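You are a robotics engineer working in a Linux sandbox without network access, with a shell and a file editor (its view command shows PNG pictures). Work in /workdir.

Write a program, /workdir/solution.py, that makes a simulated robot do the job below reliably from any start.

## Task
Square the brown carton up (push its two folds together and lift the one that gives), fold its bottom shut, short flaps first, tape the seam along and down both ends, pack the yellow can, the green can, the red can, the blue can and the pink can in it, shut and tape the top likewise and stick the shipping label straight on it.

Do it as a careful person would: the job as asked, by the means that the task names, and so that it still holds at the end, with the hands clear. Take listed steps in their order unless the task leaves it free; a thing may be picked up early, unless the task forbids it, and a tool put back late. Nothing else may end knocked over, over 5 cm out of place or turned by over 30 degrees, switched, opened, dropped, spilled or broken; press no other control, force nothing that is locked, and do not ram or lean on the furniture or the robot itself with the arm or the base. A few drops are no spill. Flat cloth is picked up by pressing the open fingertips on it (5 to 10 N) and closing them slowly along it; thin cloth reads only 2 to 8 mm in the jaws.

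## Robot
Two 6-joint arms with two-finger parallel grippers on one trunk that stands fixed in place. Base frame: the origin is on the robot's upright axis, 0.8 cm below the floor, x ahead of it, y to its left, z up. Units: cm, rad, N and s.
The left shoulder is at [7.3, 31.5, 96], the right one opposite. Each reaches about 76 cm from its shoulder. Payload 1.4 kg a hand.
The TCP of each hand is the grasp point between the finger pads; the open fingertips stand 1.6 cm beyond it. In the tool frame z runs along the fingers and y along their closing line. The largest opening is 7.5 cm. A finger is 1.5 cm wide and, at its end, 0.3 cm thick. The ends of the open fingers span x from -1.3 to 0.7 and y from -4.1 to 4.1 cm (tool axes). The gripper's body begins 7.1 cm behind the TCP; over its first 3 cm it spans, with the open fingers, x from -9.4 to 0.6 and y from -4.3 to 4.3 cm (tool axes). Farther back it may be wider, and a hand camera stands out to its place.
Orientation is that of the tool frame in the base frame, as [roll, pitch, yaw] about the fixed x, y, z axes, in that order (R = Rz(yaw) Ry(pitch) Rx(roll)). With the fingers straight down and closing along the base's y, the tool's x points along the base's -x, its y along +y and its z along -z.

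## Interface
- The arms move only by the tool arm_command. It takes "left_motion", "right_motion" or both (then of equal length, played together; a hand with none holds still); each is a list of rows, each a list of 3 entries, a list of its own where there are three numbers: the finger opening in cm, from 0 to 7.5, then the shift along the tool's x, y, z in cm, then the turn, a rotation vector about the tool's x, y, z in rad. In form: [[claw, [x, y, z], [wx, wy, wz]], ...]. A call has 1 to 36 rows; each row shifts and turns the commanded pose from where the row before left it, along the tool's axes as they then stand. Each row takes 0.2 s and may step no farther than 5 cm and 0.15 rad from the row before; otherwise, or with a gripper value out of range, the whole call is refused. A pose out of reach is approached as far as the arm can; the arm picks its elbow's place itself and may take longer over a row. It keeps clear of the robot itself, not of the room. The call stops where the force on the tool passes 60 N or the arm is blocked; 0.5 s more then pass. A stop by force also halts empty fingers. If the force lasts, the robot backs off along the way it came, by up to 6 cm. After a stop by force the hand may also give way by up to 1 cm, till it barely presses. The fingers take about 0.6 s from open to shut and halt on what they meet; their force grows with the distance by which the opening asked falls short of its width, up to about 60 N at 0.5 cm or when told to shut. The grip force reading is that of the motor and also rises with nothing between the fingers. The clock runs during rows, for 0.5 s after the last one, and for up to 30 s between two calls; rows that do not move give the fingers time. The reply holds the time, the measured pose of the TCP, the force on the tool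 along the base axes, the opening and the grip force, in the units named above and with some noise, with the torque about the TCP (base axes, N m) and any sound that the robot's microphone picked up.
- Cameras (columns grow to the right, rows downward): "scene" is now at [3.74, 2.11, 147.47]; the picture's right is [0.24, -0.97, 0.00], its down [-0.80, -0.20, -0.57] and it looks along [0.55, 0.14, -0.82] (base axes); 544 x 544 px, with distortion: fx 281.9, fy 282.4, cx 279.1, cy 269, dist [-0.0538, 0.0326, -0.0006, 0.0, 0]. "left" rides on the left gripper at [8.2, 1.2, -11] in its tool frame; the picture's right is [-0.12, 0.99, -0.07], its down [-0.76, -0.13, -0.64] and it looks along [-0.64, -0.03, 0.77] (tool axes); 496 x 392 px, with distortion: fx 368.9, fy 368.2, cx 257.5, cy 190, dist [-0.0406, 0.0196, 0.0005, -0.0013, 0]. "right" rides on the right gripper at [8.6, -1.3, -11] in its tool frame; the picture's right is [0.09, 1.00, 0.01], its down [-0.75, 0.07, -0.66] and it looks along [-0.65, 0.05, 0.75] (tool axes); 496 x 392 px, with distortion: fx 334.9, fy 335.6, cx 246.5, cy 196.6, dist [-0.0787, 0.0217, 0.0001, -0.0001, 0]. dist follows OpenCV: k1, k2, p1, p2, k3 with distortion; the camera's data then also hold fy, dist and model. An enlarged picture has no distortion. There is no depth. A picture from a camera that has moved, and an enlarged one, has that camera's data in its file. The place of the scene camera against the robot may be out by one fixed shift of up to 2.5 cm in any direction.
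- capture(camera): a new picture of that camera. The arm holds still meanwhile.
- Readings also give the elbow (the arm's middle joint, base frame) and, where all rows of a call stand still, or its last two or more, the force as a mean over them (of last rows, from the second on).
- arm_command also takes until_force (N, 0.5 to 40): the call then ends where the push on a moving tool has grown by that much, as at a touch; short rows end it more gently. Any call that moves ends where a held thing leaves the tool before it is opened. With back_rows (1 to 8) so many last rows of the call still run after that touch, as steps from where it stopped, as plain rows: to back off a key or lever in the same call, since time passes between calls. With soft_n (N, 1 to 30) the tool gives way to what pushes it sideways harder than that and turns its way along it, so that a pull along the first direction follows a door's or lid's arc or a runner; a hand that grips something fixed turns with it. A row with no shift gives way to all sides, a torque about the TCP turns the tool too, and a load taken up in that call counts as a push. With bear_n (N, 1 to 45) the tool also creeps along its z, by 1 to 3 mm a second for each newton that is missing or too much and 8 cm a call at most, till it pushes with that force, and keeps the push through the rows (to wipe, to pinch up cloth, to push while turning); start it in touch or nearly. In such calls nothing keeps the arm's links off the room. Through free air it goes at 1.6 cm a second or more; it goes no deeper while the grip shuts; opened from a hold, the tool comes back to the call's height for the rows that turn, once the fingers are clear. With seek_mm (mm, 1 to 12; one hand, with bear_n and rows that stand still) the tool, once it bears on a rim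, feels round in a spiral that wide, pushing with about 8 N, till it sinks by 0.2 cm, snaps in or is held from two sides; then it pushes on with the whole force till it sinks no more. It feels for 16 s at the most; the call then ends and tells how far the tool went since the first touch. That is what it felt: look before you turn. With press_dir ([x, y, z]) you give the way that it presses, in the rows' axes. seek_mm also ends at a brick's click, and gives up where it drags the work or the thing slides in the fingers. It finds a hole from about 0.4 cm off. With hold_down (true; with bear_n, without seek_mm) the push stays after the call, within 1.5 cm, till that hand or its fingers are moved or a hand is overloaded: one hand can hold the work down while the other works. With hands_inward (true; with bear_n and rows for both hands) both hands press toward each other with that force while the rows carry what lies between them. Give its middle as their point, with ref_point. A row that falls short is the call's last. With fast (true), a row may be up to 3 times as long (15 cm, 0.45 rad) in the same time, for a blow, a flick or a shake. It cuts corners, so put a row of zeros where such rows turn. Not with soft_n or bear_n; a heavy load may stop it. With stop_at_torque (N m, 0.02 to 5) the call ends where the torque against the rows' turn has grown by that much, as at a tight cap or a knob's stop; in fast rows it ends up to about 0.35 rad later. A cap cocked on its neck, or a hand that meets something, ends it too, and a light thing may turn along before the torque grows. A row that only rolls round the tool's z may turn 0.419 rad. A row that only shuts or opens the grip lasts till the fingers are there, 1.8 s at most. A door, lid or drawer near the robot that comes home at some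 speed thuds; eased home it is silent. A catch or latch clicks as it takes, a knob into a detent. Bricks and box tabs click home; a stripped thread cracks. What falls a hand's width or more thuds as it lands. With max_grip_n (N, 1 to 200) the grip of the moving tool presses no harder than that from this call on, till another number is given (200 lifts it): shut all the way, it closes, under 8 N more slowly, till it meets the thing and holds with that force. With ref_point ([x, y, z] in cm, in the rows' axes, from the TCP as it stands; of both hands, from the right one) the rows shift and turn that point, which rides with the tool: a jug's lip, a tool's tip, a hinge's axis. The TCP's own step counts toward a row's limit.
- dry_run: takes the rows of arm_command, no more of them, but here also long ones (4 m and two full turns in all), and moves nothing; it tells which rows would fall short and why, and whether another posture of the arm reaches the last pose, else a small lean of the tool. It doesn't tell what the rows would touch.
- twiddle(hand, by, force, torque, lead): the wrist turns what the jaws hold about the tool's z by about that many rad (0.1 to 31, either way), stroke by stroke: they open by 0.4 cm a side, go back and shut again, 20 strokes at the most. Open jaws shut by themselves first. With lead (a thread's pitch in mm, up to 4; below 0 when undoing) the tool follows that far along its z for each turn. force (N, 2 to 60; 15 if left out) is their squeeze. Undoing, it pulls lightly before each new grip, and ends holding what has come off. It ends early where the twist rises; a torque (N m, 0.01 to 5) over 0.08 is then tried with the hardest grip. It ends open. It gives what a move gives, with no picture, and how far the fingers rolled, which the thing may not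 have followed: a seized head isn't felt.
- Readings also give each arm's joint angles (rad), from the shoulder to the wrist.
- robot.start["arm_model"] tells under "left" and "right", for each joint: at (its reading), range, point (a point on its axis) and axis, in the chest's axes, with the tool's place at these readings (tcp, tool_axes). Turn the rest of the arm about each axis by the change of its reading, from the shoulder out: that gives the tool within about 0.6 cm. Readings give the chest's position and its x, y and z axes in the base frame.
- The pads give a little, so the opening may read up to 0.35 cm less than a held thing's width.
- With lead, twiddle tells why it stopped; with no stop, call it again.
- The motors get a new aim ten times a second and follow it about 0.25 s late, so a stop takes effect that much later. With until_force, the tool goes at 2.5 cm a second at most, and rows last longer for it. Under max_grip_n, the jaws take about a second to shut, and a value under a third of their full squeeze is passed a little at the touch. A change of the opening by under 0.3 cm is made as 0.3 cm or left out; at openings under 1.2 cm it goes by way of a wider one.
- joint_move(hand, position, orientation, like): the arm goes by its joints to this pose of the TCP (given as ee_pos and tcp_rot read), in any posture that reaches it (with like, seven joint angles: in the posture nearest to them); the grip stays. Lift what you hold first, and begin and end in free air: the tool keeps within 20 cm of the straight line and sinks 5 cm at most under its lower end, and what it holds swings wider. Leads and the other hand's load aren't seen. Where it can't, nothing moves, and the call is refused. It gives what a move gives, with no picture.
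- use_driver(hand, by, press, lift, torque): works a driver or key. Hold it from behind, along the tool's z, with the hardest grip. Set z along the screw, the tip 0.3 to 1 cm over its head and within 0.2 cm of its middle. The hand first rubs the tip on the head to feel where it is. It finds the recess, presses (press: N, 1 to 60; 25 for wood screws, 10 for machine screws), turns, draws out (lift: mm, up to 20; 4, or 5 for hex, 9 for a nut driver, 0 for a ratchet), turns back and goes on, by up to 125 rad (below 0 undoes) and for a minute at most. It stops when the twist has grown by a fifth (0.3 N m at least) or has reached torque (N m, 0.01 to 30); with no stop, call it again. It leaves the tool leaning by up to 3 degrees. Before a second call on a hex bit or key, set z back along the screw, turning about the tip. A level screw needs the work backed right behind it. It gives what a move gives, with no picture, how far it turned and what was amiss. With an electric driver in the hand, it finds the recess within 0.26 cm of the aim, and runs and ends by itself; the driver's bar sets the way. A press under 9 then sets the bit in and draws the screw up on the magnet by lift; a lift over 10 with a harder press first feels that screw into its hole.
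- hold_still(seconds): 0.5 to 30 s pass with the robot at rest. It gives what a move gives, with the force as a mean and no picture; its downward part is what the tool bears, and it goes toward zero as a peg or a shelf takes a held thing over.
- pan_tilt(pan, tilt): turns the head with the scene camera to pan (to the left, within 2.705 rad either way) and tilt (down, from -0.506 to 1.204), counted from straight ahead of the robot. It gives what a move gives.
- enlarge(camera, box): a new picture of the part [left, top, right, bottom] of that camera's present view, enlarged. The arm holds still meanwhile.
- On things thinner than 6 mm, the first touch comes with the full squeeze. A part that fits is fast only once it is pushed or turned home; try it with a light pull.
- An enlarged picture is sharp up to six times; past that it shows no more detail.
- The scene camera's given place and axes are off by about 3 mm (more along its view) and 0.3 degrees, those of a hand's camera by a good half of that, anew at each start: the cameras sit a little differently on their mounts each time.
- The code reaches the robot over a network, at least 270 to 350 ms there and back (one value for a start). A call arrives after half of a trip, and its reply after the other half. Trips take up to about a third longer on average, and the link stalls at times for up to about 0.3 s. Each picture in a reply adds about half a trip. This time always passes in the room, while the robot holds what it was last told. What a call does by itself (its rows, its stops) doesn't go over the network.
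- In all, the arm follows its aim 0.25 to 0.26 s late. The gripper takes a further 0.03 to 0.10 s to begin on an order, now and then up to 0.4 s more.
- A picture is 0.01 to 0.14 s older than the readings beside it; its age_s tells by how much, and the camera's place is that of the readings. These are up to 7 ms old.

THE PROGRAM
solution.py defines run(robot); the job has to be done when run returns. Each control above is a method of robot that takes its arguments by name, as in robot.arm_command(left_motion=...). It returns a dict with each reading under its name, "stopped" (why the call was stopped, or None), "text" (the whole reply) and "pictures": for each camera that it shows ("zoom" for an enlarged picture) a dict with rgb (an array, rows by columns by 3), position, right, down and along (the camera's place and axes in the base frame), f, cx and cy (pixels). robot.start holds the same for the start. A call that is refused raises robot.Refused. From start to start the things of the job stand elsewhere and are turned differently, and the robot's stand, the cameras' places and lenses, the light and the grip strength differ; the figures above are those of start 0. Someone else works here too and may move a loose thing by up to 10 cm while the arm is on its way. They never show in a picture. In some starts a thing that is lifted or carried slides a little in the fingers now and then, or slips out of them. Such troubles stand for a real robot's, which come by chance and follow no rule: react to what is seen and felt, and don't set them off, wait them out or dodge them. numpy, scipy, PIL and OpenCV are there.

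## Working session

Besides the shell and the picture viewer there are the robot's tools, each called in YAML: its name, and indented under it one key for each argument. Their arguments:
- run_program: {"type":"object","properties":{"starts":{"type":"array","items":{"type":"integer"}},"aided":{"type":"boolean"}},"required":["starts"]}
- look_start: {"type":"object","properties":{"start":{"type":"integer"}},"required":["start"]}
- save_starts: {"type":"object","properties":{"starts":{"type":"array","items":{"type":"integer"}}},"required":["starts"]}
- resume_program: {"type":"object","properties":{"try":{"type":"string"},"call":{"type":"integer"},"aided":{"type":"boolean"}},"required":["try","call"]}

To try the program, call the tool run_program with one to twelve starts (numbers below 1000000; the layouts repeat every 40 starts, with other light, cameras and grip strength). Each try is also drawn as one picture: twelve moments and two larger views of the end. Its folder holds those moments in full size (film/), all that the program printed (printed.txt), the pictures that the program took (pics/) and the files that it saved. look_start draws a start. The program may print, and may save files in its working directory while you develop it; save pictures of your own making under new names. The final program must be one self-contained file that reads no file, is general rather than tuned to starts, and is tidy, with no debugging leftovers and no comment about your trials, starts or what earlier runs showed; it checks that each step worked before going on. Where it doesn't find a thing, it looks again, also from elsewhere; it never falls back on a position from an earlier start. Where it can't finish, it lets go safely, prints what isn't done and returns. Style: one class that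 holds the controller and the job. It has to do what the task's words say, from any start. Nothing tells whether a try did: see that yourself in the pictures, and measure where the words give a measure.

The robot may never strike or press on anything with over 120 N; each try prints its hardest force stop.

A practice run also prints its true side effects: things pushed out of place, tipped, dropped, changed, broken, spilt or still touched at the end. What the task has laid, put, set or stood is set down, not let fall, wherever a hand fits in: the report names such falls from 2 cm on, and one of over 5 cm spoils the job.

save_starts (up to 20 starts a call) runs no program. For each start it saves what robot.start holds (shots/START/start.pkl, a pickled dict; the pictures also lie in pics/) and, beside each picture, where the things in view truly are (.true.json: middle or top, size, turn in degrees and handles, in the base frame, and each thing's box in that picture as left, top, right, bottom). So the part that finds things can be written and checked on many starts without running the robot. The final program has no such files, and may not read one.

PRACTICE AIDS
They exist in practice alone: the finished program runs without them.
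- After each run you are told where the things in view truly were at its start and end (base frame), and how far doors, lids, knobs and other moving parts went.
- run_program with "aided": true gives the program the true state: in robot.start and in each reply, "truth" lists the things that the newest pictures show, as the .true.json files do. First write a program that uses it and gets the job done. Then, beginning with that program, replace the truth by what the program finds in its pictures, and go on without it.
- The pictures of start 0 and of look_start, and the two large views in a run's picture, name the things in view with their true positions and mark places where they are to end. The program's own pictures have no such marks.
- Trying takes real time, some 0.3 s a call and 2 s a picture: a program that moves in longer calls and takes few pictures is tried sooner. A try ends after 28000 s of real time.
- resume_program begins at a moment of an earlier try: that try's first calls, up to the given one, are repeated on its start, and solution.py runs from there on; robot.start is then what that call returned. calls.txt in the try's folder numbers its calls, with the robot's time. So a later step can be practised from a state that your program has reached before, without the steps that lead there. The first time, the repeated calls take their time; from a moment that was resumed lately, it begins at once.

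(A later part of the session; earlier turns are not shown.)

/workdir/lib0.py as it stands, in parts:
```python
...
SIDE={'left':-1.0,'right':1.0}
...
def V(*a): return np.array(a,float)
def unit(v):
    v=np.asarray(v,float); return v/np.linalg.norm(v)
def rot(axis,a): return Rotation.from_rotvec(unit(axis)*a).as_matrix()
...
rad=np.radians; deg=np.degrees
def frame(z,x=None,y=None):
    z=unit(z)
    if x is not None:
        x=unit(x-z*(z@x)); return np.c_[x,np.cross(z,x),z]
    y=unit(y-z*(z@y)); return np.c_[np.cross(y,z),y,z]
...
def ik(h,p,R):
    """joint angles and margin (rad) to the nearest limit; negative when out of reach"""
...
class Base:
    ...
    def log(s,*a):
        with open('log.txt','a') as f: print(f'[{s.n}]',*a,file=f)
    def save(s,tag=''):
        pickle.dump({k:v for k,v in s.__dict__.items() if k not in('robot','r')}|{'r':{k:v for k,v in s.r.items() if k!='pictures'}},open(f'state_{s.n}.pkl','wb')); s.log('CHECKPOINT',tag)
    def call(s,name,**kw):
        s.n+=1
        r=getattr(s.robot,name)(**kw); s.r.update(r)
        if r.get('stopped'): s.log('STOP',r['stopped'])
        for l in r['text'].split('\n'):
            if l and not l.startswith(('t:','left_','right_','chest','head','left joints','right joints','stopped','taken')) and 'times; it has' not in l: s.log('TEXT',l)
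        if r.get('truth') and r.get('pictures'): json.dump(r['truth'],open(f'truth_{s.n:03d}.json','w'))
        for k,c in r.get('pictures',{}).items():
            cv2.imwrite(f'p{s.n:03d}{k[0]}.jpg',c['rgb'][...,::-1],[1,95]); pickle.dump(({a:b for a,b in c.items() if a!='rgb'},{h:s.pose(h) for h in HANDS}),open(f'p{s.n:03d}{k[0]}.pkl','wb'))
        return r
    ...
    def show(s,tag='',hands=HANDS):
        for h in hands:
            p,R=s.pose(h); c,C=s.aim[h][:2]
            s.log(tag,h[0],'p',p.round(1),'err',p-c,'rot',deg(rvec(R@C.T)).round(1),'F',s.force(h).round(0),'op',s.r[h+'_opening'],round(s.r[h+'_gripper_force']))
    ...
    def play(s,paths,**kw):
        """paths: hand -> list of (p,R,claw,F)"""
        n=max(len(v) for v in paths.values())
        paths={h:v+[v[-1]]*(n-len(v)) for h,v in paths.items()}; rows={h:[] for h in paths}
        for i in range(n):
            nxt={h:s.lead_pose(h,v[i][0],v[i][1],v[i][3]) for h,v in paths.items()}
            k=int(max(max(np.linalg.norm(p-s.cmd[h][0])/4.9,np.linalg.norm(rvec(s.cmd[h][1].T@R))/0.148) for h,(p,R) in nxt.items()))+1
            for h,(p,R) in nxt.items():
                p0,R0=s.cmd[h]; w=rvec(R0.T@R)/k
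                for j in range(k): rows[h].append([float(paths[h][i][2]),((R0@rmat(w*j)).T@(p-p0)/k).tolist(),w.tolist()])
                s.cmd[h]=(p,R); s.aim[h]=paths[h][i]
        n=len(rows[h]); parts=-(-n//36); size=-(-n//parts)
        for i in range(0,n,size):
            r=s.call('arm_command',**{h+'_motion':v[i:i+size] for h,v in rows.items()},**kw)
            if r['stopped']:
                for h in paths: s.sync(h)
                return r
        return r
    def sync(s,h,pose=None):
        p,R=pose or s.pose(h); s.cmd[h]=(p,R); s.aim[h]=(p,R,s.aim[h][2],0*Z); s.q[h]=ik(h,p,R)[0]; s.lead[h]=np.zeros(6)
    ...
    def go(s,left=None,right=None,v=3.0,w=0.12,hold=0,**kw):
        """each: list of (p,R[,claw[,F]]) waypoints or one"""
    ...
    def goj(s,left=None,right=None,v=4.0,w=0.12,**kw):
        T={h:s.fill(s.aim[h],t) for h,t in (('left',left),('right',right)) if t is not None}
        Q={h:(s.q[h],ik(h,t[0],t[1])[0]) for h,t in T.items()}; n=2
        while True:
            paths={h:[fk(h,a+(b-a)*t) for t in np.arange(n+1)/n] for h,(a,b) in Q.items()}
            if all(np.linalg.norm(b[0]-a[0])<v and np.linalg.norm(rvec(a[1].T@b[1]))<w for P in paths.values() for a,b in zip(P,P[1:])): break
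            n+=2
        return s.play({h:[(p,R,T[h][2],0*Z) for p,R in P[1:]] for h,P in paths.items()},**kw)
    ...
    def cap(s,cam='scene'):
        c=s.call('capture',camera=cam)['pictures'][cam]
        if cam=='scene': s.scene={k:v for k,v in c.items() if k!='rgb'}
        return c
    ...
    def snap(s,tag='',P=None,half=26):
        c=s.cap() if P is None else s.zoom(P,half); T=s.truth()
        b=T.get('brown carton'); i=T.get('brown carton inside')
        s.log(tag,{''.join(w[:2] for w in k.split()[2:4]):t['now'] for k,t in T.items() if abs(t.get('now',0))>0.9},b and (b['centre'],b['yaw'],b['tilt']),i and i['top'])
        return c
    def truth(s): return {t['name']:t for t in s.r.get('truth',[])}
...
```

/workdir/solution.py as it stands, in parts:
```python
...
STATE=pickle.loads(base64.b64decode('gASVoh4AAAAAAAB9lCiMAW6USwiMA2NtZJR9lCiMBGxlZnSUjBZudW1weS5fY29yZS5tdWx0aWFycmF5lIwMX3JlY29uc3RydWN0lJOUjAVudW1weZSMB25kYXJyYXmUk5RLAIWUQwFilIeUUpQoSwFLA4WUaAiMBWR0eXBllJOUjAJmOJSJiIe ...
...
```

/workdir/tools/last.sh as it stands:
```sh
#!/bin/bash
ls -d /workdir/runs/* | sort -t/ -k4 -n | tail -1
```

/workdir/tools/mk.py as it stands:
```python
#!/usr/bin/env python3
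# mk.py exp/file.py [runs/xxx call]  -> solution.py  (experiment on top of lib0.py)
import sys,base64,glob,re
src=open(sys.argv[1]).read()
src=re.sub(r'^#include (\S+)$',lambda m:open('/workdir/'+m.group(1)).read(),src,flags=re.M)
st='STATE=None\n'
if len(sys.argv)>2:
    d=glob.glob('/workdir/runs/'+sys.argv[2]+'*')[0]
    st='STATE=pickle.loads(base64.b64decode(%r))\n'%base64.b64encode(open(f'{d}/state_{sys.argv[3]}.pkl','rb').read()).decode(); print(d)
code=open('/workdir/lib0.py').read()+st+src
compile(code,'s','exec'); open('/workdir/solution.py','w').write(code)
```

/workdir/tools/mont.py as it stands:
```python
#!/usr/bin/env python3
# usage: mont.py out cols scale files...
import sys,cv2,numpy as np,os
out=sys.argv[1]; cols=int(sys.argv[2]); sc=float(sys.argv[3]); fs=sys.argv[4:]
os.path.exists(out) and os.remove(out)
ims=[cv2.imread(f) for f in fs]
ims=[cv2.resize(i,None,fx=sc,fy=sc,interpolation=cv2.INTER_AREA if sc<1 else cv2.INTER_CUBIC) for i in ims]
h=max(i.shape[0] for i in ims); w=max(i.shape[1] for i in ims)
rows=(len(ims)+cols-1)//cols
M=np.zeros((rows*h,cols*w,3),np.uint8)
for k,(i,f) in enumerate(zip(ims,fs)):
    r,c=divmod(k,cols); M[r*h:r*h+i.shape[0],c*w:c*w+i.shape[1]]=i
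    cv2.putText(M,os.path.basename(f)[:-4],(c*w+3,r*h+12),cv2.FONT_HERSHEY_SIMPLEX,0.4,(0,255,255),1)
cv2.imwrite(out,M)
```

View /tmp/lay.png

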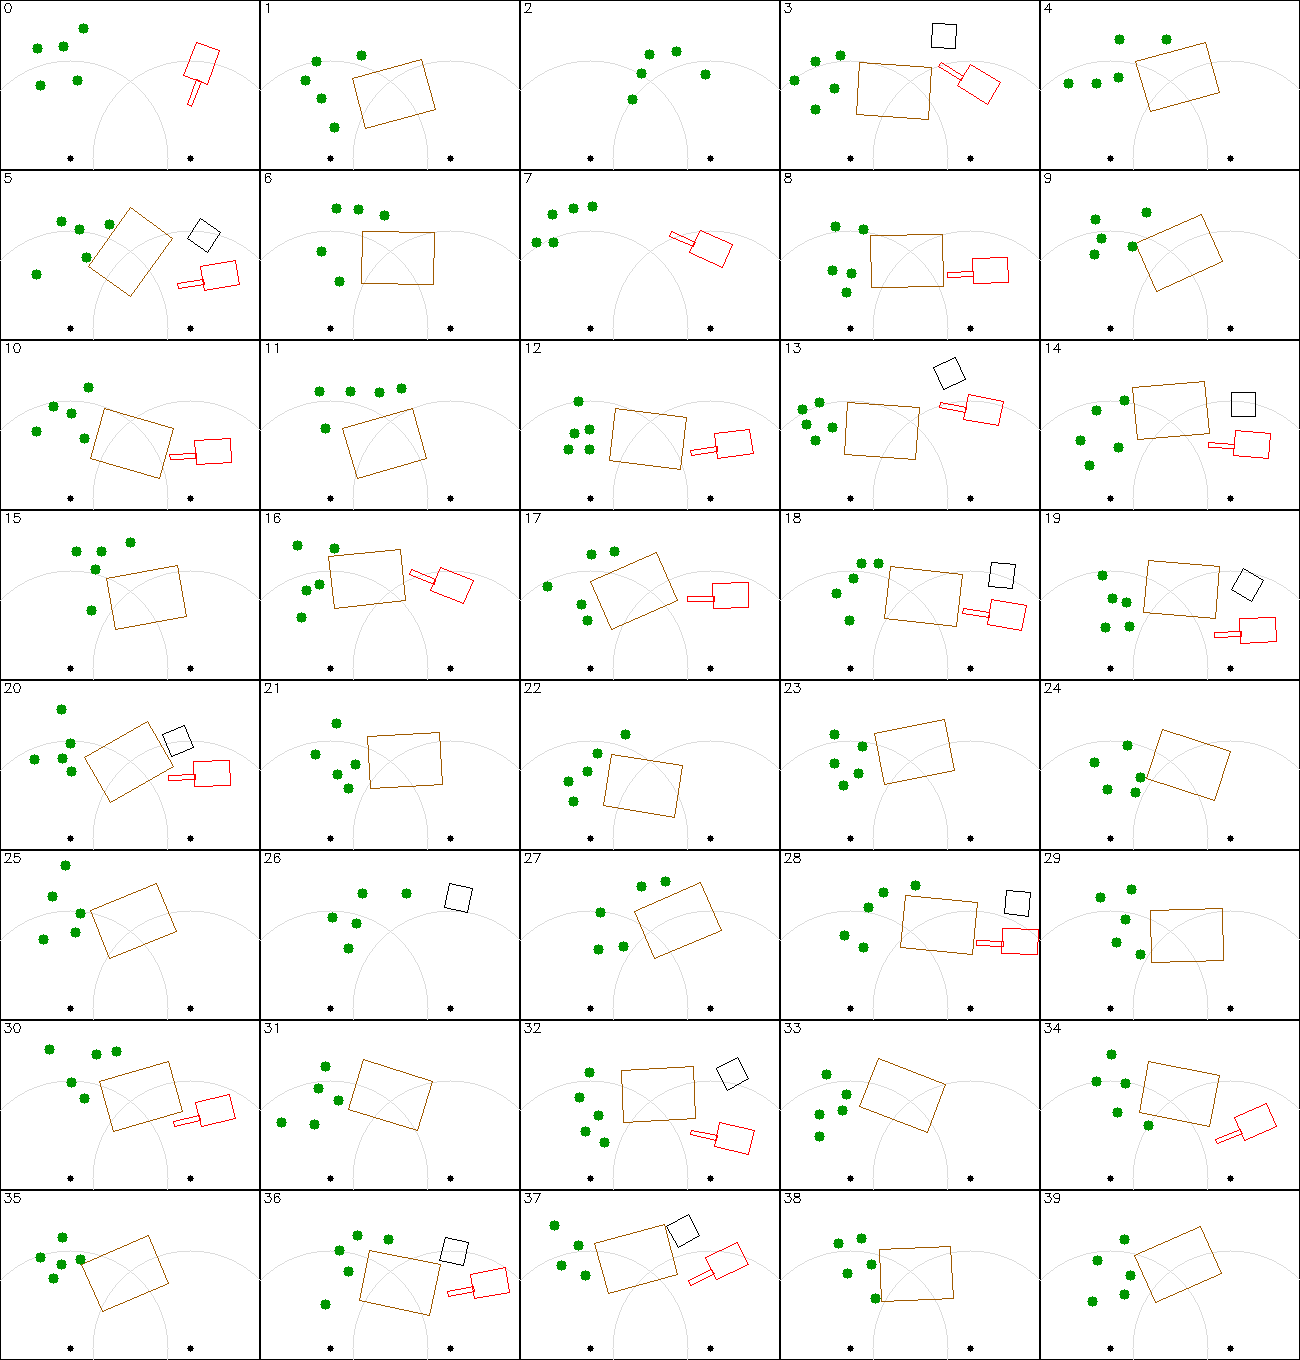

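```bash
cd /workdir; cat > exp/e10.py <<'E'
def run(robot):
    s=Base(robot,STATE); C,ex,ey,dl,dr=s.C,s.ex,s.ey,s.dl,s.dr; M=C+2*ex+6*Z
    a=rad(45); zr=-ex*np.cos(a)-Z*np.sin(a); zl=ex*np.cos(a)-Z*np.sin(a)
    Rr=frame(zr,x=-ey); Rl=frame(zl,x=-ey)
    r=lambda x,z,f=0:(C+x*ex+(z+dr)*Z-1.6*zr,Rr,0,-f*ex); l=lambda x,z,f=0,d=0:(C+x*ex+(z+dl)*Z-1.6*zl,Rl,0,f*ex-d*Z)
    arc=lambda R,t,f=0:r(10.2+R*np.cos(rad(t)),R*np.sin(rad(t)),f)
    for t,f in ((4,22),(7,14),(12,8),(20,6)):
        s.go(left=l(-10.6,0,f,3),right=arc(15,t,f),v=0.5)
    s.snap('lift',M)
    s.go(right=[arc(15 if t<50 else 13,t,4) for t in range(30,71,10)],v=1.2); s.snap('70',M); s.save()
    def strad(t,w=4,f=0,out=0):
        a=rad(max(45,t/2)); z=-ex*np.cos(a)-Z*np.sin(a)
        c=C+(10.5+15.3*np.cos(rad(t)))*ex+(15.3*np.sin(rad(t))+dr)*Z
        return c+z*(w/2/np.tan(rad(t)/2)-1.6-out),frame(z,x=-ey),w,-f*Z
    s.go(right=strad(80,4,3),v=0.6); s.show('str',['right']); s.snap('straddle',M)
    s.go(right=strad(90,4,5),v=0.6); s.go(left=[l(-12,2),l(-16,20),l(-26,25)]); s.snap('left away',M); s.save()
    now=90
    for top in (125,135,145):
        s.go(right=[strad(t,4,5) for t in np.linspace(now,top,6)],v=1); s.show('a%d'%top,['right']); s.snap('held',M)
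        s.go(right=[strad(t,4,2) for t in np.linspace(top,90,6)]+[strad(90,4,0,1.0)],v=1); s.snap('free',M); now=90; s.save()
E
python3 tools/mk.py exp/e10.py 010 19
```

```text
/workdir/runs/010_start18
```

resume_program:
  try: "010_start18"
  call: 19
  aided: true

```text
start 18: the program ran to its end; ended at 67 s after 24 calls; force stops 0; side effects: order box back is still touched; picture: runs/016_start18/film.png
truly, at the start (base frame, cm): brown carton middle [42.5, 0.7, 73.6], turned -96.0 degrees; yellow can middle [58.5, 15.8, 77.7], turned 12.0 degrees; brown carton inside top [37.6, 1.2, 81.3], turned -96.0 degrees; green can middle [29.7, 30.5, 77.7], turned 168.0 degrees; red can middle [50.8, 28.5, 77.7], turned -164.0 degrees; blue can middle [43.2, 36.8, 77.7], turned 90.0 degrees; pink can middle [58.2, 24.2, 77.7], turned -165.0 degrees; shipping label middle [49.8, -45.8, 80.9], turned -96.0 degrees; red tape gun middle [33.6, -42.0, 76.3], turned -100.0 degrees; label feeder middle [52.3, -46.0, 77.2], turned -96.0 degrees; brown carton right bottom flap middle [31.7, -16.3, 73.9], turned to -0.0 degrees (shut 90.0, open 0.0); brown carton right wall middle [40.7, -17.2, 73.9], turned to 2.0 degrees (shut 90.0, open 0.0); brown carton back bottom flap middle [31.6, -13.2, 74.5], turned to 0.0 degrees (shut 90.0, open 0.0); brown carton back wall middle [41.0, -14.2, 74.5], turned to 178.0 degrees (shut 90.0, open 0.0); brown carton right top flap middle [49.6, -18.1, 73.9], turned to -0.0 degrees (shut 90.0, open 0.0); brown carton back top flap middle [50.3, -15.2, 74.5], turned to 0.0 degrees (shut 90.0, open 0.0)
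truly, at the end (base frame, cm): brown carton middle [41.6, 0.2, 73.6], turned -100.0 degrees; yellow can middle [60.1, 16.8, 77.7], turned 11.0 degrees; green can middle [29.7, 30.5, 77.7], turned 168.0 degrees; red can middle [50.8, 28.5, 77.7], turned -164.0 degrees; blue can middle [43.2, 36.8, 77.7], turned 90.0 degrees; pink can middle [58.3, 24.6, 77.7], turned -165.0 degrees; shipping label middle [49.8, -45.8, 80.9], turned -96.0 degrees; brown carton right wall middle [40.0, -9.4, 81.3], turned to 97.3 degrees (shut 90.0, open 0.0); brown carton right top flap middle [48.8, -10.9, 81.2], turned to 0.0 degrees (shut 90.0, open 0.0); brown carton back wall middle [41.9, 2.1, 88.8], turned to 82.7 degrees (shut 90.0, open 0.0); brown carton right bottom flap middle [31.1, -7.8, 81.2], turned to 0.0 degrees (shut 90.0, open 0.0); brown carton back top flap middle [51.2, 0.5, 88.8], turned to 0.0 degrees (shut 90.0, open 0.0); brown carton back bottom flap middle [32.7, 3.7, 88.8], turned to 0.0 degrees (shut 90.0, open 0.0); brown carton front bottom flap middle [32.4, 1.8, 73.6], turned to 0.0 degrees (shut 90.0, open 0.0); brown carton left wall middle [43.6, 11.7, 81.2], turned to 97.3 degrees (shut 90.0, open 0.0); brown carton left top flap middle [52.4, 10.1, 81.2], turned to 0.5 degrees (shut 90.0, open 0.0)
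truly, parts that move: brown carton right bottom flap turns from 90 (shut) to 0 (open) degrees: -0 at the start, -0 to -0 on the way, 0 at the end; brown carton right wall turns from 90 (shut) to 0 (open) degrees: 2 at the start, 2 to 135 on the way, 97.3 at the end; brown carton back bottom flap turns from 90 (shut) to 0 (open) degrees: 0 at the start, 0 to 0 on the way, 0 at the end; brown carton back wall turns from 90 (shut) to 0 (open) degrees: 178 at the start, 45 to 178 on the way, 82.7 at the end; brown carton right top flap turns from 90 (shut) to 0 (open) degrees: -0 at the start, -0 to -0 on the way, 0 at the end; brown carton back top flap turns from 90 (shut) to 0 (open) degrees: 0 at the start, 0 to 0 on the way, 0 at the end; brown carton left wall turns from 90 (shut) to 0 (open) degrees: 2.2 at the start, 2.2 to 97.9 on the way, 97.3 at the end; brown carton left bottom flap turns from 90 (shut) to 0 (open) degrees: 0 at the start, 0 to 0 on the way, 0 at the end
```

```bash
cd /workdir; d=$(tools/last.sh); cat $d/log.txt; python3 tools/mont.py /tmp/m.png 5 0.5 $d/p*z.jpg
```

```text
[24] lift {'lewa': 7.0, 'riwa': 7.0, 'bawa': 173.0} ([42.9, 1.1, 74.4], -97.0, 5) [38.0, 2.4, 82.1]
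[26] 70 {'lewa': 75.4, 'riwa': 75.4, 'bawa': 104.6} ([43.1, 1.3, 73.7], -96.0, 1) [38.2, 1.8, 81.4]
[26] CHECKPOINT 
[27] str r p [ 41.5 -12.   88.7] err [ 0.3  -0.12  0.71] rot [ 0.5 -1.1 -0.3] F [-3. -2.  3.] op 4.02 1
[28] straddle {'lewa': 89.6, 'riwa': 89.6, 'bawa': 90.4} ([43.0, 1.3, 73.7], -97.0, 1) [38.1, 1.8, 81.4]
[29] UNREACHABLE left [44.81 22.71 97.84] [-0.09  0.8   0.92  1.62  0.8  -0.27] -0.08025979396848482
[29] UNREACHABLE left [45.07 25.2  99.09] [-0.14  0.87  0.74  1.77  0.82 -0.34] -0.23527257607589913
[29] UNREACHABLE left [ 45.34  27.68 100.34] [-0.2   1.02  0.41  2.    0.83 -0.41] -0.46473113592729787
[31] left away {'riwa': 96.8, 'bawa': 83.2} ([42.8, 1.5, 73.6], -96.0, 0) [37.8, 1.9, 81.3]
[31] CHECKPOINT 
[32] a125 r p [42.  -1.7 85.5] err [-0.3  -0.44 -1.01] rot [-1.2  0.5  0.2] F [-9. -5.  2.] op 4.0 1
[33] held {'riwa': 135.0, 'bawa': 45.0} ([42.1, 0.4, 73.6], -99.0, 0) [37.2, 1.2, 81.3]
[35] free {'riwa': 97.7, 'bawa': 82.3} ([42.3, 0.9, 73.6], -98.0, 0) [37.4, 1.6, 81.3]
[35] CHECKPOINT 
[36] a135 r p [42.3  0.7 85.5] err [-0.23  0.02  0.51] rot [0.8 0.8 0.1] F [-8. -6.  6.] op 4.0 1
[37] held {'riwa': 135.0, 'bawa': 45.0} ([42.1, 2.9, 73.6], -99.0, 0) [37.2, 3.7, 81.3]
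[39] free {'riwa': 97.8, 'bawa': 82.2} ([42.0, 0.9, 73.6], -99.0, 0) [37.1, 1.7, 81.3]
[39] CHECKPOINT 
[40] a145 r p [42.9  3.4 85.5] err [0.22 1.01 2.33] rot [ 4.3 -0.7  0.2] F [-5. -6. 12.] op 4.02 0
[41] held {'riwa': 135.0, 'bawa': 45.0} ([42.3, 5.6, 73.6], -99.0, 0) [37.4, 6.4, 81.3]
[43] free {'riwa': 97.3, 'bawa': 82.7} ([41.6, 0.2, 73.6], -100.0, 0) [36.7, 1.1, 81.3]
[43] CHECKPOINT 
```

View /tmp/m.png

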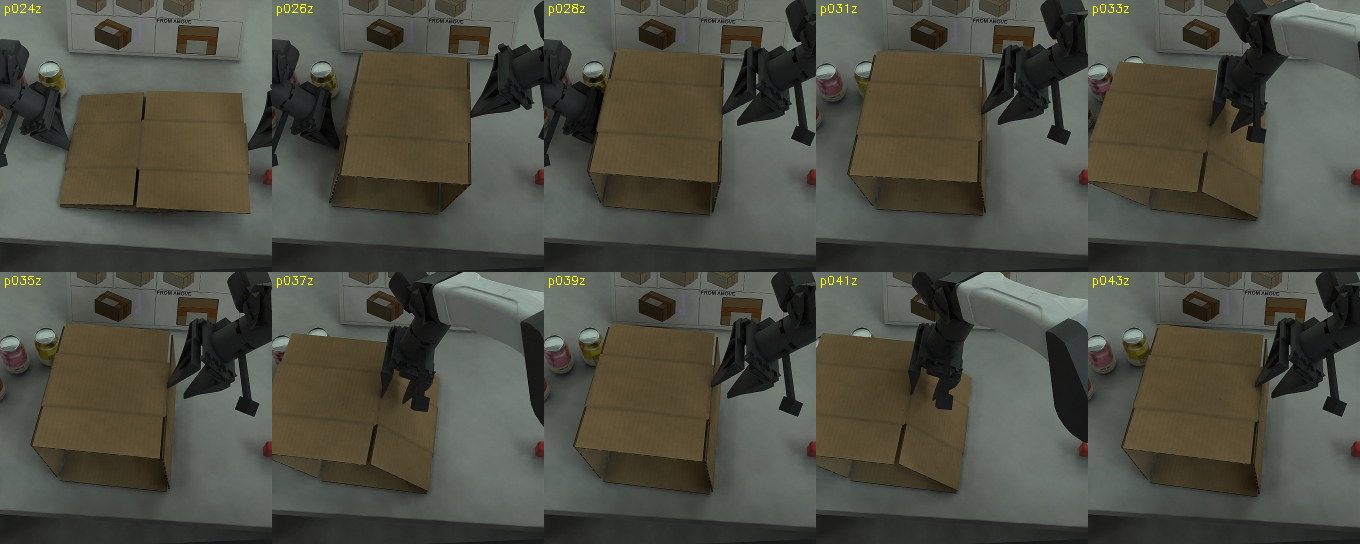

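```bash
cd /workdir
cat > /tmp/a.py <<'E'
import sys; sys.path.insert(0,'/workdir')
from lib0 import *
def side(h,c,th,al,sg,half=10.5):
    n=Y*SIDE[h]; u=V(np.sin(th),0,np.cos(th)); z=n*np.cos(al)+u*np.sin(al)
    R=frame(z,x=sg*(n*np.sin(al)-u*np.cos(al)))
    return c-n*half-1.6*z,R
for al in (15,25,35,45):
  for sg in (1,-1):
    out=[]
    for x in (30,36,42,48):
      for z in (81,89):
        ok=[t for t in range(0,331,5) if ik('left',*side('left',V(x,0,z),rad(t),rad(al),sg))[1]>0.08]
        out.append(f'x{x}z{z}:{ok[0]}-{ok[-1]}' if ok else '-')
    print(al,sg,*out)
E
python3 /tmp/a.py
```

```text
15 1 x30z81:130-265 x30z89:120-250 x36z81:120-250 x36z89:105-240 x42z81:105-240 x42z89:100-230 x48z81:95-225 x48z89:90-220
15 -1 x30z81:145-250 x30z89:140-240 x36z81:135-240 x36z89:115-230 x42z81:120-230 x42z89:110-220 x48z81:110-215 x48z89:100-210
25 1 x30z81:135-255 x30z89:120-245 x36z81:125-245 x36z89:110-235 x42z81:110-230 x42z89:100-225 x48z81:100-220 x48z89:95-210
25 -1 x30z81:150-245 x30z89:140-235 x36z81:130-235 x36z89:115-225 x42z81:125-225 x42z89:110-215 x48z81:115-210 x48z89:105-205
35 1 x30z81:135-250 x30z89:130-235 x36z81:125-235 x36z89:110-225 x42z81:115-225 x42z89:105-215 x48z81:105-215 x48z89:95-205
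35 -1 x30z81:150-240 x30z89:140-230 x36z81:130-230 x36z89:120-220 x42z81:125-220 x42z89:110-210 x48z81:115-205 x48z89:105-200
45 1 x30z81:140-240 x30z89:135-230 x36z81:125-230 x36z89:115-220 x42z81:120-220 x42z89:105-210 x48z81:110-210 x48z89:100-200
45 -1 x30z81:150-235 x30z89:135-225 x36z81:130-225 x36z89:120-215 x42z81:120-215 x42z89:110-205 x48z81:115-205 x48z89:105-195
```

```bash
cd /workdir; python3 - <<'E'
s=open('lib0.py').read()
s=s.replace("""        for k,c in r.get('pictures',{}).items():""","""        s.short='out of reach' in r['text']
        for k,c in r.get('pictures',{}).items():""")
s=s.replace("""            if r['stopped']:
                for h in paths: s.sync(h)""","""            if r['stopped'] or s.short:
                for h in paths: s.sync(h)""")
open('lib0.py','w').write(s)
E
cat > exp/inc1.py <<'E'
def side(h,c,ex,th,gap=0,f=0,al=25,w=7.5):
    n=-ex*SIDE[h]; th=rad(th); al=rad(al); u=np.cross(Z,ex)*np.sin(th)+Z*np.cos(th); z=n*np.cos(al)+u*np.sin(al)
    return c-n*(10.5+1.75+gap)-0.3*u,frame(z,x=n*np.sin(al)-u*np.cos(al)),w,f*n
def both(s,fn,args,j=False,**kw):
    if j: return s.goj(left=fn('left',*args),right=fn('right',*args),**kw)
    return s.go(left=[fn('left',*a) for a in args],right=[fn('right',*a) for a in args],**kw)
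def tip(s,c0,e0,c1,e1,t0,t1,z0,f=6):
    M=(c0+c1)/2
    both(s,side,(c0+10*Z,e0,(t0+170)/2,3),j=True)
    both(s,side,[(c0,e0,t0,3)]); both(s,side,[(c0,e0,t0,0),(c0,e0,t0,0,f)],v=1); s.show('squeeze'); s.snap('sq',M)
    a,b=V(*c0[:2],z0+17),V(*c1[:2],z0+17)
    both(s,side,[(a+(b-a)*t,unit(e0+(e1-e0)*t),t0+(t1-t0)*t,0,f) for t in np.linspace(0,1,10)],v=1.5,w=0.1); s.show('turned'); s.snap('turned',M)
    both(s,side,[(c1,e1,t1,0,f),(c1,e1,t1,0,0)],v=0.8); s.snap('down',M)
    both(s,side,[(c1,e1,t1,3),(c1+4*Z,e1,170,5)],v=1.5); s.snap('free',M)
E
cat > exp/e11.py <<'E'
#include exp/inc1.py
def run(robot):
    s=Base(robot,STATE); C,ex,ey,dl,dr=s.C,s.ex,s.ey,s.dl,s.dr; M=C+2*ex+6*Z; z0=s.z0=73.4
    s.go(right=(s.aim['right'][0]+5*ex+3*Z,None),v=1); s.snap('free',M)
    s.call('hold_still',seconds=10); s.snap('free',M); T=s.truth()
    b=T['brown carton']; ex=rot(Z,rad(b['yaw']))@X; a=rad(T['brown carton right wall']['now']); c=V(*b['centre'][:2],z0+7.7)+7.5*np.cos(a)*ex
    s.save()
    tip(s,c,ex,V(40,0,z0+13.2),-Y,122,212,z0); s.save()
    s.log([(k,t.get('centre'),t.get('now')) for k,t in s.truth().items() if 'carton' in k])
E
python3 tools/mk.py exp/e11.py 016 35
```

```text
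/workdir/runs/016_start18
```

resume_program:
  try: "016_start18"
  call: 35
  aided: true

```text
start 18: the program ran to its end; ended at 82 s after 14 calls; force stops 0; side effects: none; picture: runs/017_start18/film.png
truly, at the start (base frame, cm): brown carton middle [42.5, 0.7, 73.6], turned -96.0 degrees; yellow can middle [58.5, 15.8, 77.7], turned 12.0 degrees; brown carton inside top [37.6, 1.2, 81.3], turned -96.0 degrees; green can middle [29.7, 30.5, 77.7], turned 168.0 degrees; red can middle [50.8, 28.5, 77.7], turned -164.0 degrees; blue can middle [43.2, 36.8, 77.7], turned 90.0 degrees; pink can middle [58.2, 24.2, 77.7], turned -165.0 degrees; shipping label middle [49.8, -45.8, 80.9], turned -96.0 degrees; red tape gun middle [33.6, -42.0, 76.3], turned -100.0 degrees; label feeder middle [52.3, -46.0, 77.2], turned -96.0 degrees; brown carton right bottom flap middle [31.7, -16.3, 73.9], turned to -0.0 degrees (shut 90.0, open 0.0); brown carton right wall middle [40.7, -17.2, 73.9], turned to 2.0 degrees (shut 90.0, open 0.0); brown carton back bottom flap middle [31.6, -13.2, 74.5], turned to 0.0 degrees (shut 90.0, open 0.0); brown carton back wall middle [41.0, -14.2, 74.5], turned to 178.0 degrees (shut 90.0, open 0.0); brown carton right top flap middle [49.6, -18.1, 73.9], turned to -0.0 degrees (shut 90.0, open 0.0); brown carton back top flap middle [50.3, -15.2, 74.5], turned to 0.0 degrees (shut 90.0, open 0.0)
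truly, at the end (base frame, cm): brown carton middle [37.6, 14.6, 73.6], turned -87.0 degrees; yellow can middle [60.0, 16.8, 77.7], turned 11.0 degrees; green can middle [29.7, 30.5, 77.7], turned 168.0 degrees; red can middle [52.0, 29.2, 77.7], turned -161.0 degrees; blue can middle [43.2, 36.8, 77.7], turned 90.0 degrees; pink can middle [58.2, 24.2, 77.7], turned -165.0 degrees; shipping label middle [49.8, -45.8, 80.9], turned -96.0 degrees; brown carton left wall middle [37.3, 20.6, 79.9], turned to 52.3 degrees (shut 90.0, open 0.0); brown carton back wall middle [38.0, 5.4, 85.9], turned to 127.7 degrees (shut 90.0, open 0.0); brown carton left top flap middle [46.3, 21.1, 79.9], turned to 0.1 degrees (shut 90.0, open 0.0); brown carton back top flap middle [47.4, 5.9, 85.8], turned to 0.2 degrees (shut 90.0, open 0.0); brown carton left bottom flap middle [28.3, 20.2, 79.9], turned to 0.0 degrees (shut 90.0, open 0.0); brown carton back bottom flap middle [28.7, 5.0, 85.8], turned to 0.1 degrees (shut 90.0, open 0.0); brown carton front top flap middle [47.0, 15.0, 73.7], turned to 0.9 degrees (shut 90.0, open 0.0); brown carton front bottom flap middle [28.2, 14.1, 73.7], turned to 1.1 degrees (shut 90.0, open 0.0); brown carton right wall middle [38.3, -0.6, 79.6], turned to 52.3 degrees (shut 90.0, open 0.0)
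truly, parts that move: brown carton right bottom flap turns from 90 (shut) to 0 (open) degrees: -0 at the start, -0 to -0 on the way, 0 at the end; brown carton right wall turns from 90 (shut) to 0 (open) degrees: 2 at the start, 2 to 135 on the way, 52.3 at the end; brown carton back bottom flap turns from 90 (shut) to 0 (open) degrees: 0 at the start, 0 to 0.1 on the way, 0.1 at the end; brown carton back wall turns from 90 (shut) to 0 (open) degrees: 178 at the start, 45 to 178 on the way, 127.7 at the end; brown carton right top flap turns from 90 (shut) to 0 (open) degrees: -0 at the start, -0 to 0.7 on the way, 0.7 at the end; brown carton back top flap turns from 90 (shut) to 0 (open) degrees: 0 at the start, 0 to 0.2 on the way, 0.2 at the end; brown carton left wall turns from 90 (shut) to 0 (open) degrees: 2.2 at the start, 2.2 to 135 on the way, 52.3 at the end; brown carton left bottom flap turns from 90 (shut) to 0 (open) degrees: 0 at the start, 0 to 0 on the way, 0 at the end
```

```bash
cd /workdir; d=$(tools/last.sh); cat $d/log.txt; python3 tools/mont.py /tmp/m.png 6 0.45 $d/p*z.jpg
```

```text
[37] free {'riwa': 80.5, 'bawa': 99.5} ([42.3, 1.1, 73.6], -98.0, 0) [37.4, 1.9, 81.3]
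[39] free {'riwa': 80.5, 'bawa': 99.5} ([42.3, 1.1, 73.6], -98.0, 0) [37.4, 1.9, 81.3]
[39] CHECKPOINT 
[42] squeeze l p [44.  12.6 82.2] err [0.42 0.58 0.91] rot [-0.7 -2.3  0.3] F [2. 9. 5.] op 7.46 0
[42] squeeze r p [ 40.6 -12.6  82.5] err [ 0.43 -0.39  1.23] rot [ 0.7 -3.5 -0.4] F [ -3. -12.   9.] op 7.46 0
[43] sq {'lewa': 87.4, 'riwa': 87.4, 'bawa': 92.6} ([42.3, 0.0, 73.6], -98.0, 0) [37.4, 0.7, 81.3]
[44] turned l p [40.  11.3 91. ] err [-0.17 -0.94  0.35] rot [-1.1 -0.4 -0.9] F [-6. -2.  2.] op 7.47 0
[44] turned r p [ 40.1 -11.5  90.9] err [-0.1   0.79  0.28] rot [ 1.1 -0.2  0.3] F [-6.  1.  1.] op 7.5 0
[45] turned {'lewa': 60.8, 'bawa': 119.2, 'riwa': 60.8} ([37.5, 7.4, 73.6], -91.0, 0) [32.6, 7.5, 81.3]
[47] down {'lewa': 37.2, 'bawa': 142.8, 'riwa': 37.2} ([37.4, 12.3, 73.6], -91.0, 0) [32.5, 12.4, 81.3]
[49] free {'lewa': 52.3, 'bawa': 127.7, 'frbo': 1.1} ([37.6, 14.6, 73.6], -87.0, 0) [32.6, 14.3, 81.3]
[49] CHECKPOINT 
[49] [('brown carton', [37.6, 14.6, 73.6], None), ('brown carton inside', None, None), ('brown carton left wall', [37.3, 20.6, 79.9], 52.3), ('brown carton back wall', [38.0, 5.4, 85.9], 127.7), ('brown carton left top flap', [46.3, 21.1, 79.9], 0.1), ('brown carton back top flap', [47.4, 5.9, 85.8], 0.2), ('brown carton left bottom flap', [28.3, 20.2, 79.9], 0.0), ('brown carton back bottom flap', [28.7, 5.0, 85.8], 0.1), ('brown carton front top flap', [47.0, 15.0, 73.7], 0.9), ('brown carton front bottom flap', [28.2, 14.1, 73.7], 1.1)]
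```

View /tmp/m.png

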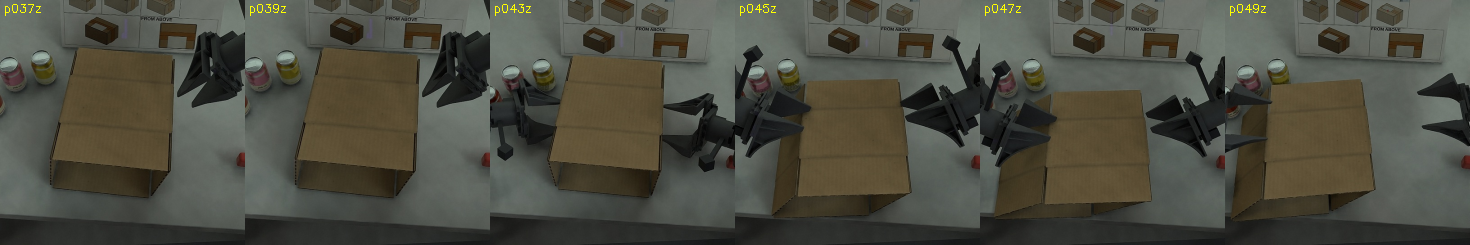

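```bash
cd /workdir; cat > exp/e12.py <<'E'
#include exp/inc1.py
def run(robot):
    s=Base(robot,STATE); z0=s.z0; T=s.truth()
    b=T['brown carton']; ex=rot(Z,rad(b['yaw']))@X; a=rad(T['brown carton right wall']['now']); c0=V(*b['centre'][:2],z0+8.7)+8.5*np.cos(a)*ex
    e0=ex; c1=V(40,0,z0+13.2); e1=-Y; t0,t1=125,215; f=5; M=(c0+c1)/2
    both(s,side,(c0+10*Z,e0,(t0+170)/2,3),j=True)
    both(s,side,[(c0,e0,t0,3)]); s.show('beside'); both(s,side,[(c0,e0,t0,0),(c0,e0,t0,0,f)],v=1); s.show('squeeze'); s.snap('sq',M)
    a,b=V(*c0[:2],z0+17),V(*c1[:2],z0+17)
    for z in (2,5,8.3):
        both(s,side,[(c0+z*Z,e0,t0,0,f)],v=1.5); s.show('lift'); s.snap('lift',M)
    for t in (0.25,0.5,0.75,1):
        both(s,side,[(a+(b-a)*t,unit(e0+(e1-e0)*t),t0+(t1-t0)*t,0,f)],v=1.5,w=0.1); s.show('turned'); s.snap('turned',M)
    both(s,side,[(c1,e1,t1,0,f),(c1,e1,t1,0,0)],v=0.8); s.snap('down',M)
    both(s,side,[(c1,e1,t1,3),(c1+4*Z,e1,170,5)],v=1.5); s.snap('free',M); s.save()
E
python3 tools/mk.py exp/e12.py 017 39
```

```text
/workdir/runs/017_start18
```

resume_program:
  try: "017_start18"
  call: 39
  aided: true

```text
start 18: the program ran to its end; ended at 90 s after 22 calls; force stops 0; side effects: none; picture: runs/018_start18/film.png
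truly, at the start (base frame, cm): brown carton middle [42.5, 0.7, 73.6], turned -96.0 degrees; yellow can middle [58.5, 15.8, 77.7], turned 12.0 degrees; brown carton inside top [37.6, 1.2, 81.3], turned -96.0 degrees; green can middle [29.7, 30.5, 77.7], turned 168.0 degrees; red can middle [50.8, 28.5, 77.7], turned -164.0 degrees; blue can middle [43.2, 36.8, 77.7], turned 90.0 degrees; pink can middle [58.2, 24.2, 77.7], turned -165.0 degrees; shipping label middle [49.8, -45.8, 80.9], turned -96.0 degrees; red tape gun middle [33.6, -42.0, 76.3], turned -100.0 degrees; label feeder middle [52.3, -46.0, 77.2], turned -96.0 degrees; brown carton right bottom flap middle [31.7, -16.3, 73.9], turned to -0.0 degrees (shut 90.0, open 0.0); brown carton right wall middle [40.7, -17.2, 73.9], turned to 2.0 degrees (shut 90.0, open 0.0); brown carton back bottom flap middle [31.6, -13.2, 74.5], turned to 0.0 degrees (shut 90.0, open 0.0); brown carton back wall middle [41.0, -14.2, 74.5], turned to 178.0 degrees (shut 90.0, open 0.0); brown carton right top flap middle [49.6, -18.1, 73.9], turned to -0.0 degrees (shut 90.0, open 0.0); brown carton back top flap middle [50.3, -15.2, 74.5], turned to 0.0 degrees (shut 90.0, open 0.0)
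truly, at the end (base frame, cm): brown carton middle [36.6, 14.6, 73.6], turned -81.0 degrees; yellow can middle [60.0, 16.8, 77.7], turned 11.0 degrees; brown carton inside top [31.7, 13.8, 81.3], turned -81.0 degrees; green can middle [29.7, 30.5, 77.7], turned 168.0 degrees; red can middle [51.7, 29.0, 77.7], turned -161.0 degrees; blue can middle [43.2, 36.8, 77.7], turned 90.0 degrees; pink can middle [58.2, 24.2, 77.7], turned -165.0 degrees; shipping label middle [49.8, -45.8, 80.9], turned -96.0 degrees; brown carton left wall middle [35.7, 20.6, 79.9], turned to 52.3 degrees (shut 90.0, open 0.0); brown carton back wall middle [38.0, 5.5, 85.9], turned to 127.7 degrees (shut 90.0, open 0.0); brown carton left top flap middle [44.5, 22.0, 79.9], turned to 0.1 degrees (shut 90.0, open 0.0); brown carton back top flap middle [47.3, 7.0, 85.8], turned to 0.1 degrees (shut 90.0, open 0.0); brown carton left bottom flap middle [26.8, 19.2, 79.9], turned to -0.0 degrees (shut 90.0, open 0.0); brown carton back bottom flap middle [28.8, 4.1, 85.9], turned to 0.1 degrees (shut 90.0, open 0.0); brown carton front top flap middle [45.9, 16.0, 73.7], turned to 1.0 degrees (shut 90.0, open 0.0); brown carton right wall middle [39.0, -0.5, 79.6], turned to 52.3 degrees (shut 90.0, open 0.0)
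truly, parts that move: brown carton right bottom flap turns from 90 (shut) to 0 (open) degrees: -0 at the start, -0 to -0 on the way, -0 at the end; brown carton right wall turns from 90 (shut) to 0 (open) degrees: 2 at the start, 2 to 97.7 on the way, 52.3 at the end; brown carton back bottom flap turns from 90 (shut) to 0 (open) degrees: 0 at the start, 0 to 0.1 on the way, 0.1 at the end; brown carton back wall turns from 90 (shut) to 0 (open) degrees: 178 at the start, 82.3 to 178 on the way, 127.7 at the end; brown carton right top flap turns from 90 (shut) to 0 (open) degrees: -0 at the start, -0 to 0.4 on the way, 0.4 at the end; brown carton back top flap turns from 90 (shut) to 0 (open) degrees: 0 at the start, 0 to 0.1 on the way, 0.1 at the end; brown carton front bottom flap turns from 90 (shut) to 0 (open) degrees: 0 at the start, 0 to 0 on the way, 0 at the end; brown carton left wall turns from 90 (shut) to 0 (open) degrees: 97.7 at the start, 37.4 to 97.7 on the way, 52.3 at the end
```

```bash
cd /workdir; d=$(tools/last.sh); cat $d/log.txt; python3 tools/mont.py /tmp/m.png 5 0.5 $d/p*z.jpg
```

```text
[41] beside l p [44.  15.  82.3] err [0.03 0.13 0.07] rot [0.3 0.3 0.4] F [-2.  0.  5.] op 7.47 0
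[41] beside r p [ 39.6 -15.4  82.6] err [-0.13 -0.04  0.33] rot [-0.1 -0.4  0.2] F [-1. -2.  6.] op 7.5 0
[42] squeeze l p [43.7 12.4 82.5] err [0.12 0.54 0.19] rot [-0.3 -0.   0.5] F [-2.  5.  2.] op 7.47 0
[42] squeeze r p [ 40.6 -12.8  82.6] err [ 0.39 -0.43  0.34] rot [ 0.2 -0.8 -1.1] F [ -1. -11.   4.] op 7.5 0
[43] sq {'lewa': 86.9, 'riwa': 86.9, 'bawa': 93.1} ([42.5, -0.2, 73.6], -97.0, 0) None
[44] lift l p [43.7 12.4 84. ] err [ 0.12  0.52 -0.27] rot [0.4 1.2 1.2] F [ 4.  7. -4.] op 7.47 0
[44] lift r p [ 40.4 -12.8  84.1] err [ 0.2  -0.43 -0.19] rot [-0.2  0.6 -1.5] F [ 1. -9. -5.] op 7.5 0
[45] lift {'lewa': 87.3, 'riwa': 87.3, 'bawa': 92.8} ([42.2, -0.2, 75.0], -98.0, 1) None
[46] lift l p [43.7 12.4 87.1] err [ 0.12  0.52 -0.15] rot [0.4 1.1 1.3] F [ 4.  8. -5.] op 7.47 0
[46] lift r p [ 40.4 -12.8  87.1] err [ 0.27 -0.46 -0.18] rot [-0.2  0.6 -1.5] F [ 1. -9. -6.] op 7.5 0
[47] lift {'lewa': 87.3, 'riwa': 87.3, 'bawa': 92.7} ([42.2, -0.2, 78.1], -97.0, 1) [37.5, 0.4, 85.9]
[48] lift l p [43.6 12.4 90.2] err [ 0.04  0.52 -0.34] rot [0.5 1.4 1.3] F [ 4.  6. -5.] op 7.47 0
[48] lift r p [ 40.4 -12.9  90.2] err [ 0.19 -0.47 -0.37] rot [-0.2  0.9 -1.6] F [ 2. -8. -6.] op 7.5 0
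[49] lift {'lewa': 87.3, 'riwa': 87.2, 'bawa': 92.8} ([42.0, -0.2, 81.2], -97.0, 2) [37.3, 0.4, 89.0]
[50] turned l p [42.2 11.2 91. ] err [-0.46 -0.75  0.36] rot [-1.1  0.2 -1.7] F [ 3.  3. -4.] op 7.47 0
[50] turned r p [ 40.  -12.1  90.7] err [-0.17  0.29  0.03] rot [ 0.  -0.4  0.4] F [ 1. -2. -3.] op 7.5 0
[51] turned {'riwa': 60.3, 'lewa': 60.3, 'bawa': 119.7} ([40.5, 2.1, 76.6], -90.0, 17) None
[52] turned l p [41.4 11.4 90.6] err [-0.44 -0.73 -0.09] rot [-0.7  0.2 -1.3] F [-2.  1. -0.] op 7.48 0
[52] turned r p [ 39.9 -11.8  90.7] err [-0.26  0.51 -0.03] rot [ 0.3 -0.   0.7] F [-4.  0. -2.] op 7.5 0
[53] turned {'riwa': 59.1, 'lewa': 59.1, 'bawa': 120.9} ([39.1, 3.2, 76.4], -92.0, 16) None
[54] turned l p [40.8 11.5 90.8] err [-0.25 -0.71  0.06] rot [-0.6  0.5 -1.1] F [-1. -0. -1.] op 7.47 0
[54] turned r p [ 39.9 -11.7  90.8] err [-0.26  0.61  0.13] rot [ 1.  -0.1  0.6] F [-4.  2.  1.] op 7.5 0
[55] turned {'bawa': 115.2, 'lewa': 64.8, 'riwa': 64.8} ([37.9, 7.5, 73.6], -95.0, 0) [33.0, 7.9, 81.3]
[56] turned l p [40.2 11.5 91.1] err [ 0.07 -0.77  0.45] rot [-1.3 -0.6 -0.3] F [-4. -1.  2.] op 7.47 0
[56] turned r p [ 40.  -11.6  90.9] err [-0.21  0.64  0.24] rot [0.9 0.1 0.2] F [-6.  2.  2.] op 7.5 0
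[57] turned {'bawa': 119.8, 'lewa': 60.2, 'riwa': 60.2} ([36.7, 8.0, 73.6], -89.0, 0) [31.7, 7.9, 81.3]
[59] down {'lewa': 37.4, 'bawa': 142.6, 'riwa': 37.4} ([36.6, 12.6, 73.6], -84.0, 0) [31.7, 12.1, 81.3]
[61] free {'lewa': 52.3, 'bawa': 127.7, 'riwa': 52.3} ([36.6, 14.6, 73.6], -81.0, 0) [31.7, 13.8, 81.3]
[61] CHECKPOINT 
```

View /tmp/m.png

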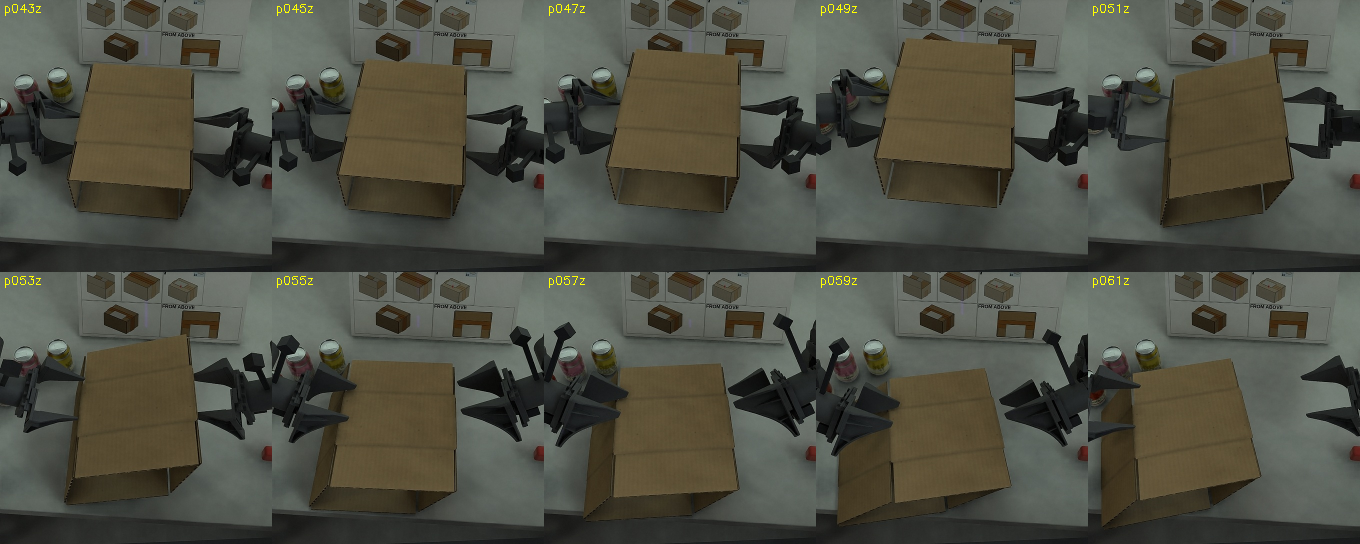

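```bash
cd /workdir; cat > exp/e12.py <<'E'
#include exp/inc1.py
def run(robot):
    s=Base(robot,STATE); z0=s.z0; T=s.truth()
    b=T['brown carton']; ex=rot(Z,rad(b['yaw']))@X; a=rad(T['brown carton right wall']['now']); c0=V(*b['centre'][:2],z0+8.7)+8.5*np.cos(a)*ex
    e0=ex; c1=V(40,0,z0+13.2); e1=-Y; t0,t1=125,215; f=10; M=(c0+c1)/2
    both(s,side,(c0+10*Z,e0,(t0+170)/2,3),j=True)
    both(s,side,[(c0,e0,t0,3)]); both(s,side,[(c0,e0,t0,0),(c0,e0,t0,0,f)],v=1); s.show('squeeze'); s.snap('sq',M); s.cap('left'); s.cap('right')
    a,b=V(*c0[:2],z0+17),V(*c1[:2],z0+17)
    both(s,side,[(a,e0,t0,0,f)],v=1.5); s.snap('lift',M)
    for t in (0.08,0.16,0.25,0.5,0.75,1):
        both(s,side,[(a+(b-a)*t,unit(e0+(e1-e0)*t),t0+(t1-t0)*t,0,f)],v=1.5,w=0.1); s.show('turned'); s.snap('turned',M)
    both(s,side,[(c1,e1,t1,0,f),(c1,e1,t1,0,0)],v=0.8); s.snap('down',M)
    both(s,side,[(c1,e1,t1,3),(c1+4*Z,e1,170,5)],v=1.5); s.snap('free',M); s.save()
E
python3 tools/mk.py exp/e12.py 017 39
```

```text
/workdir/runs/017_start18
```

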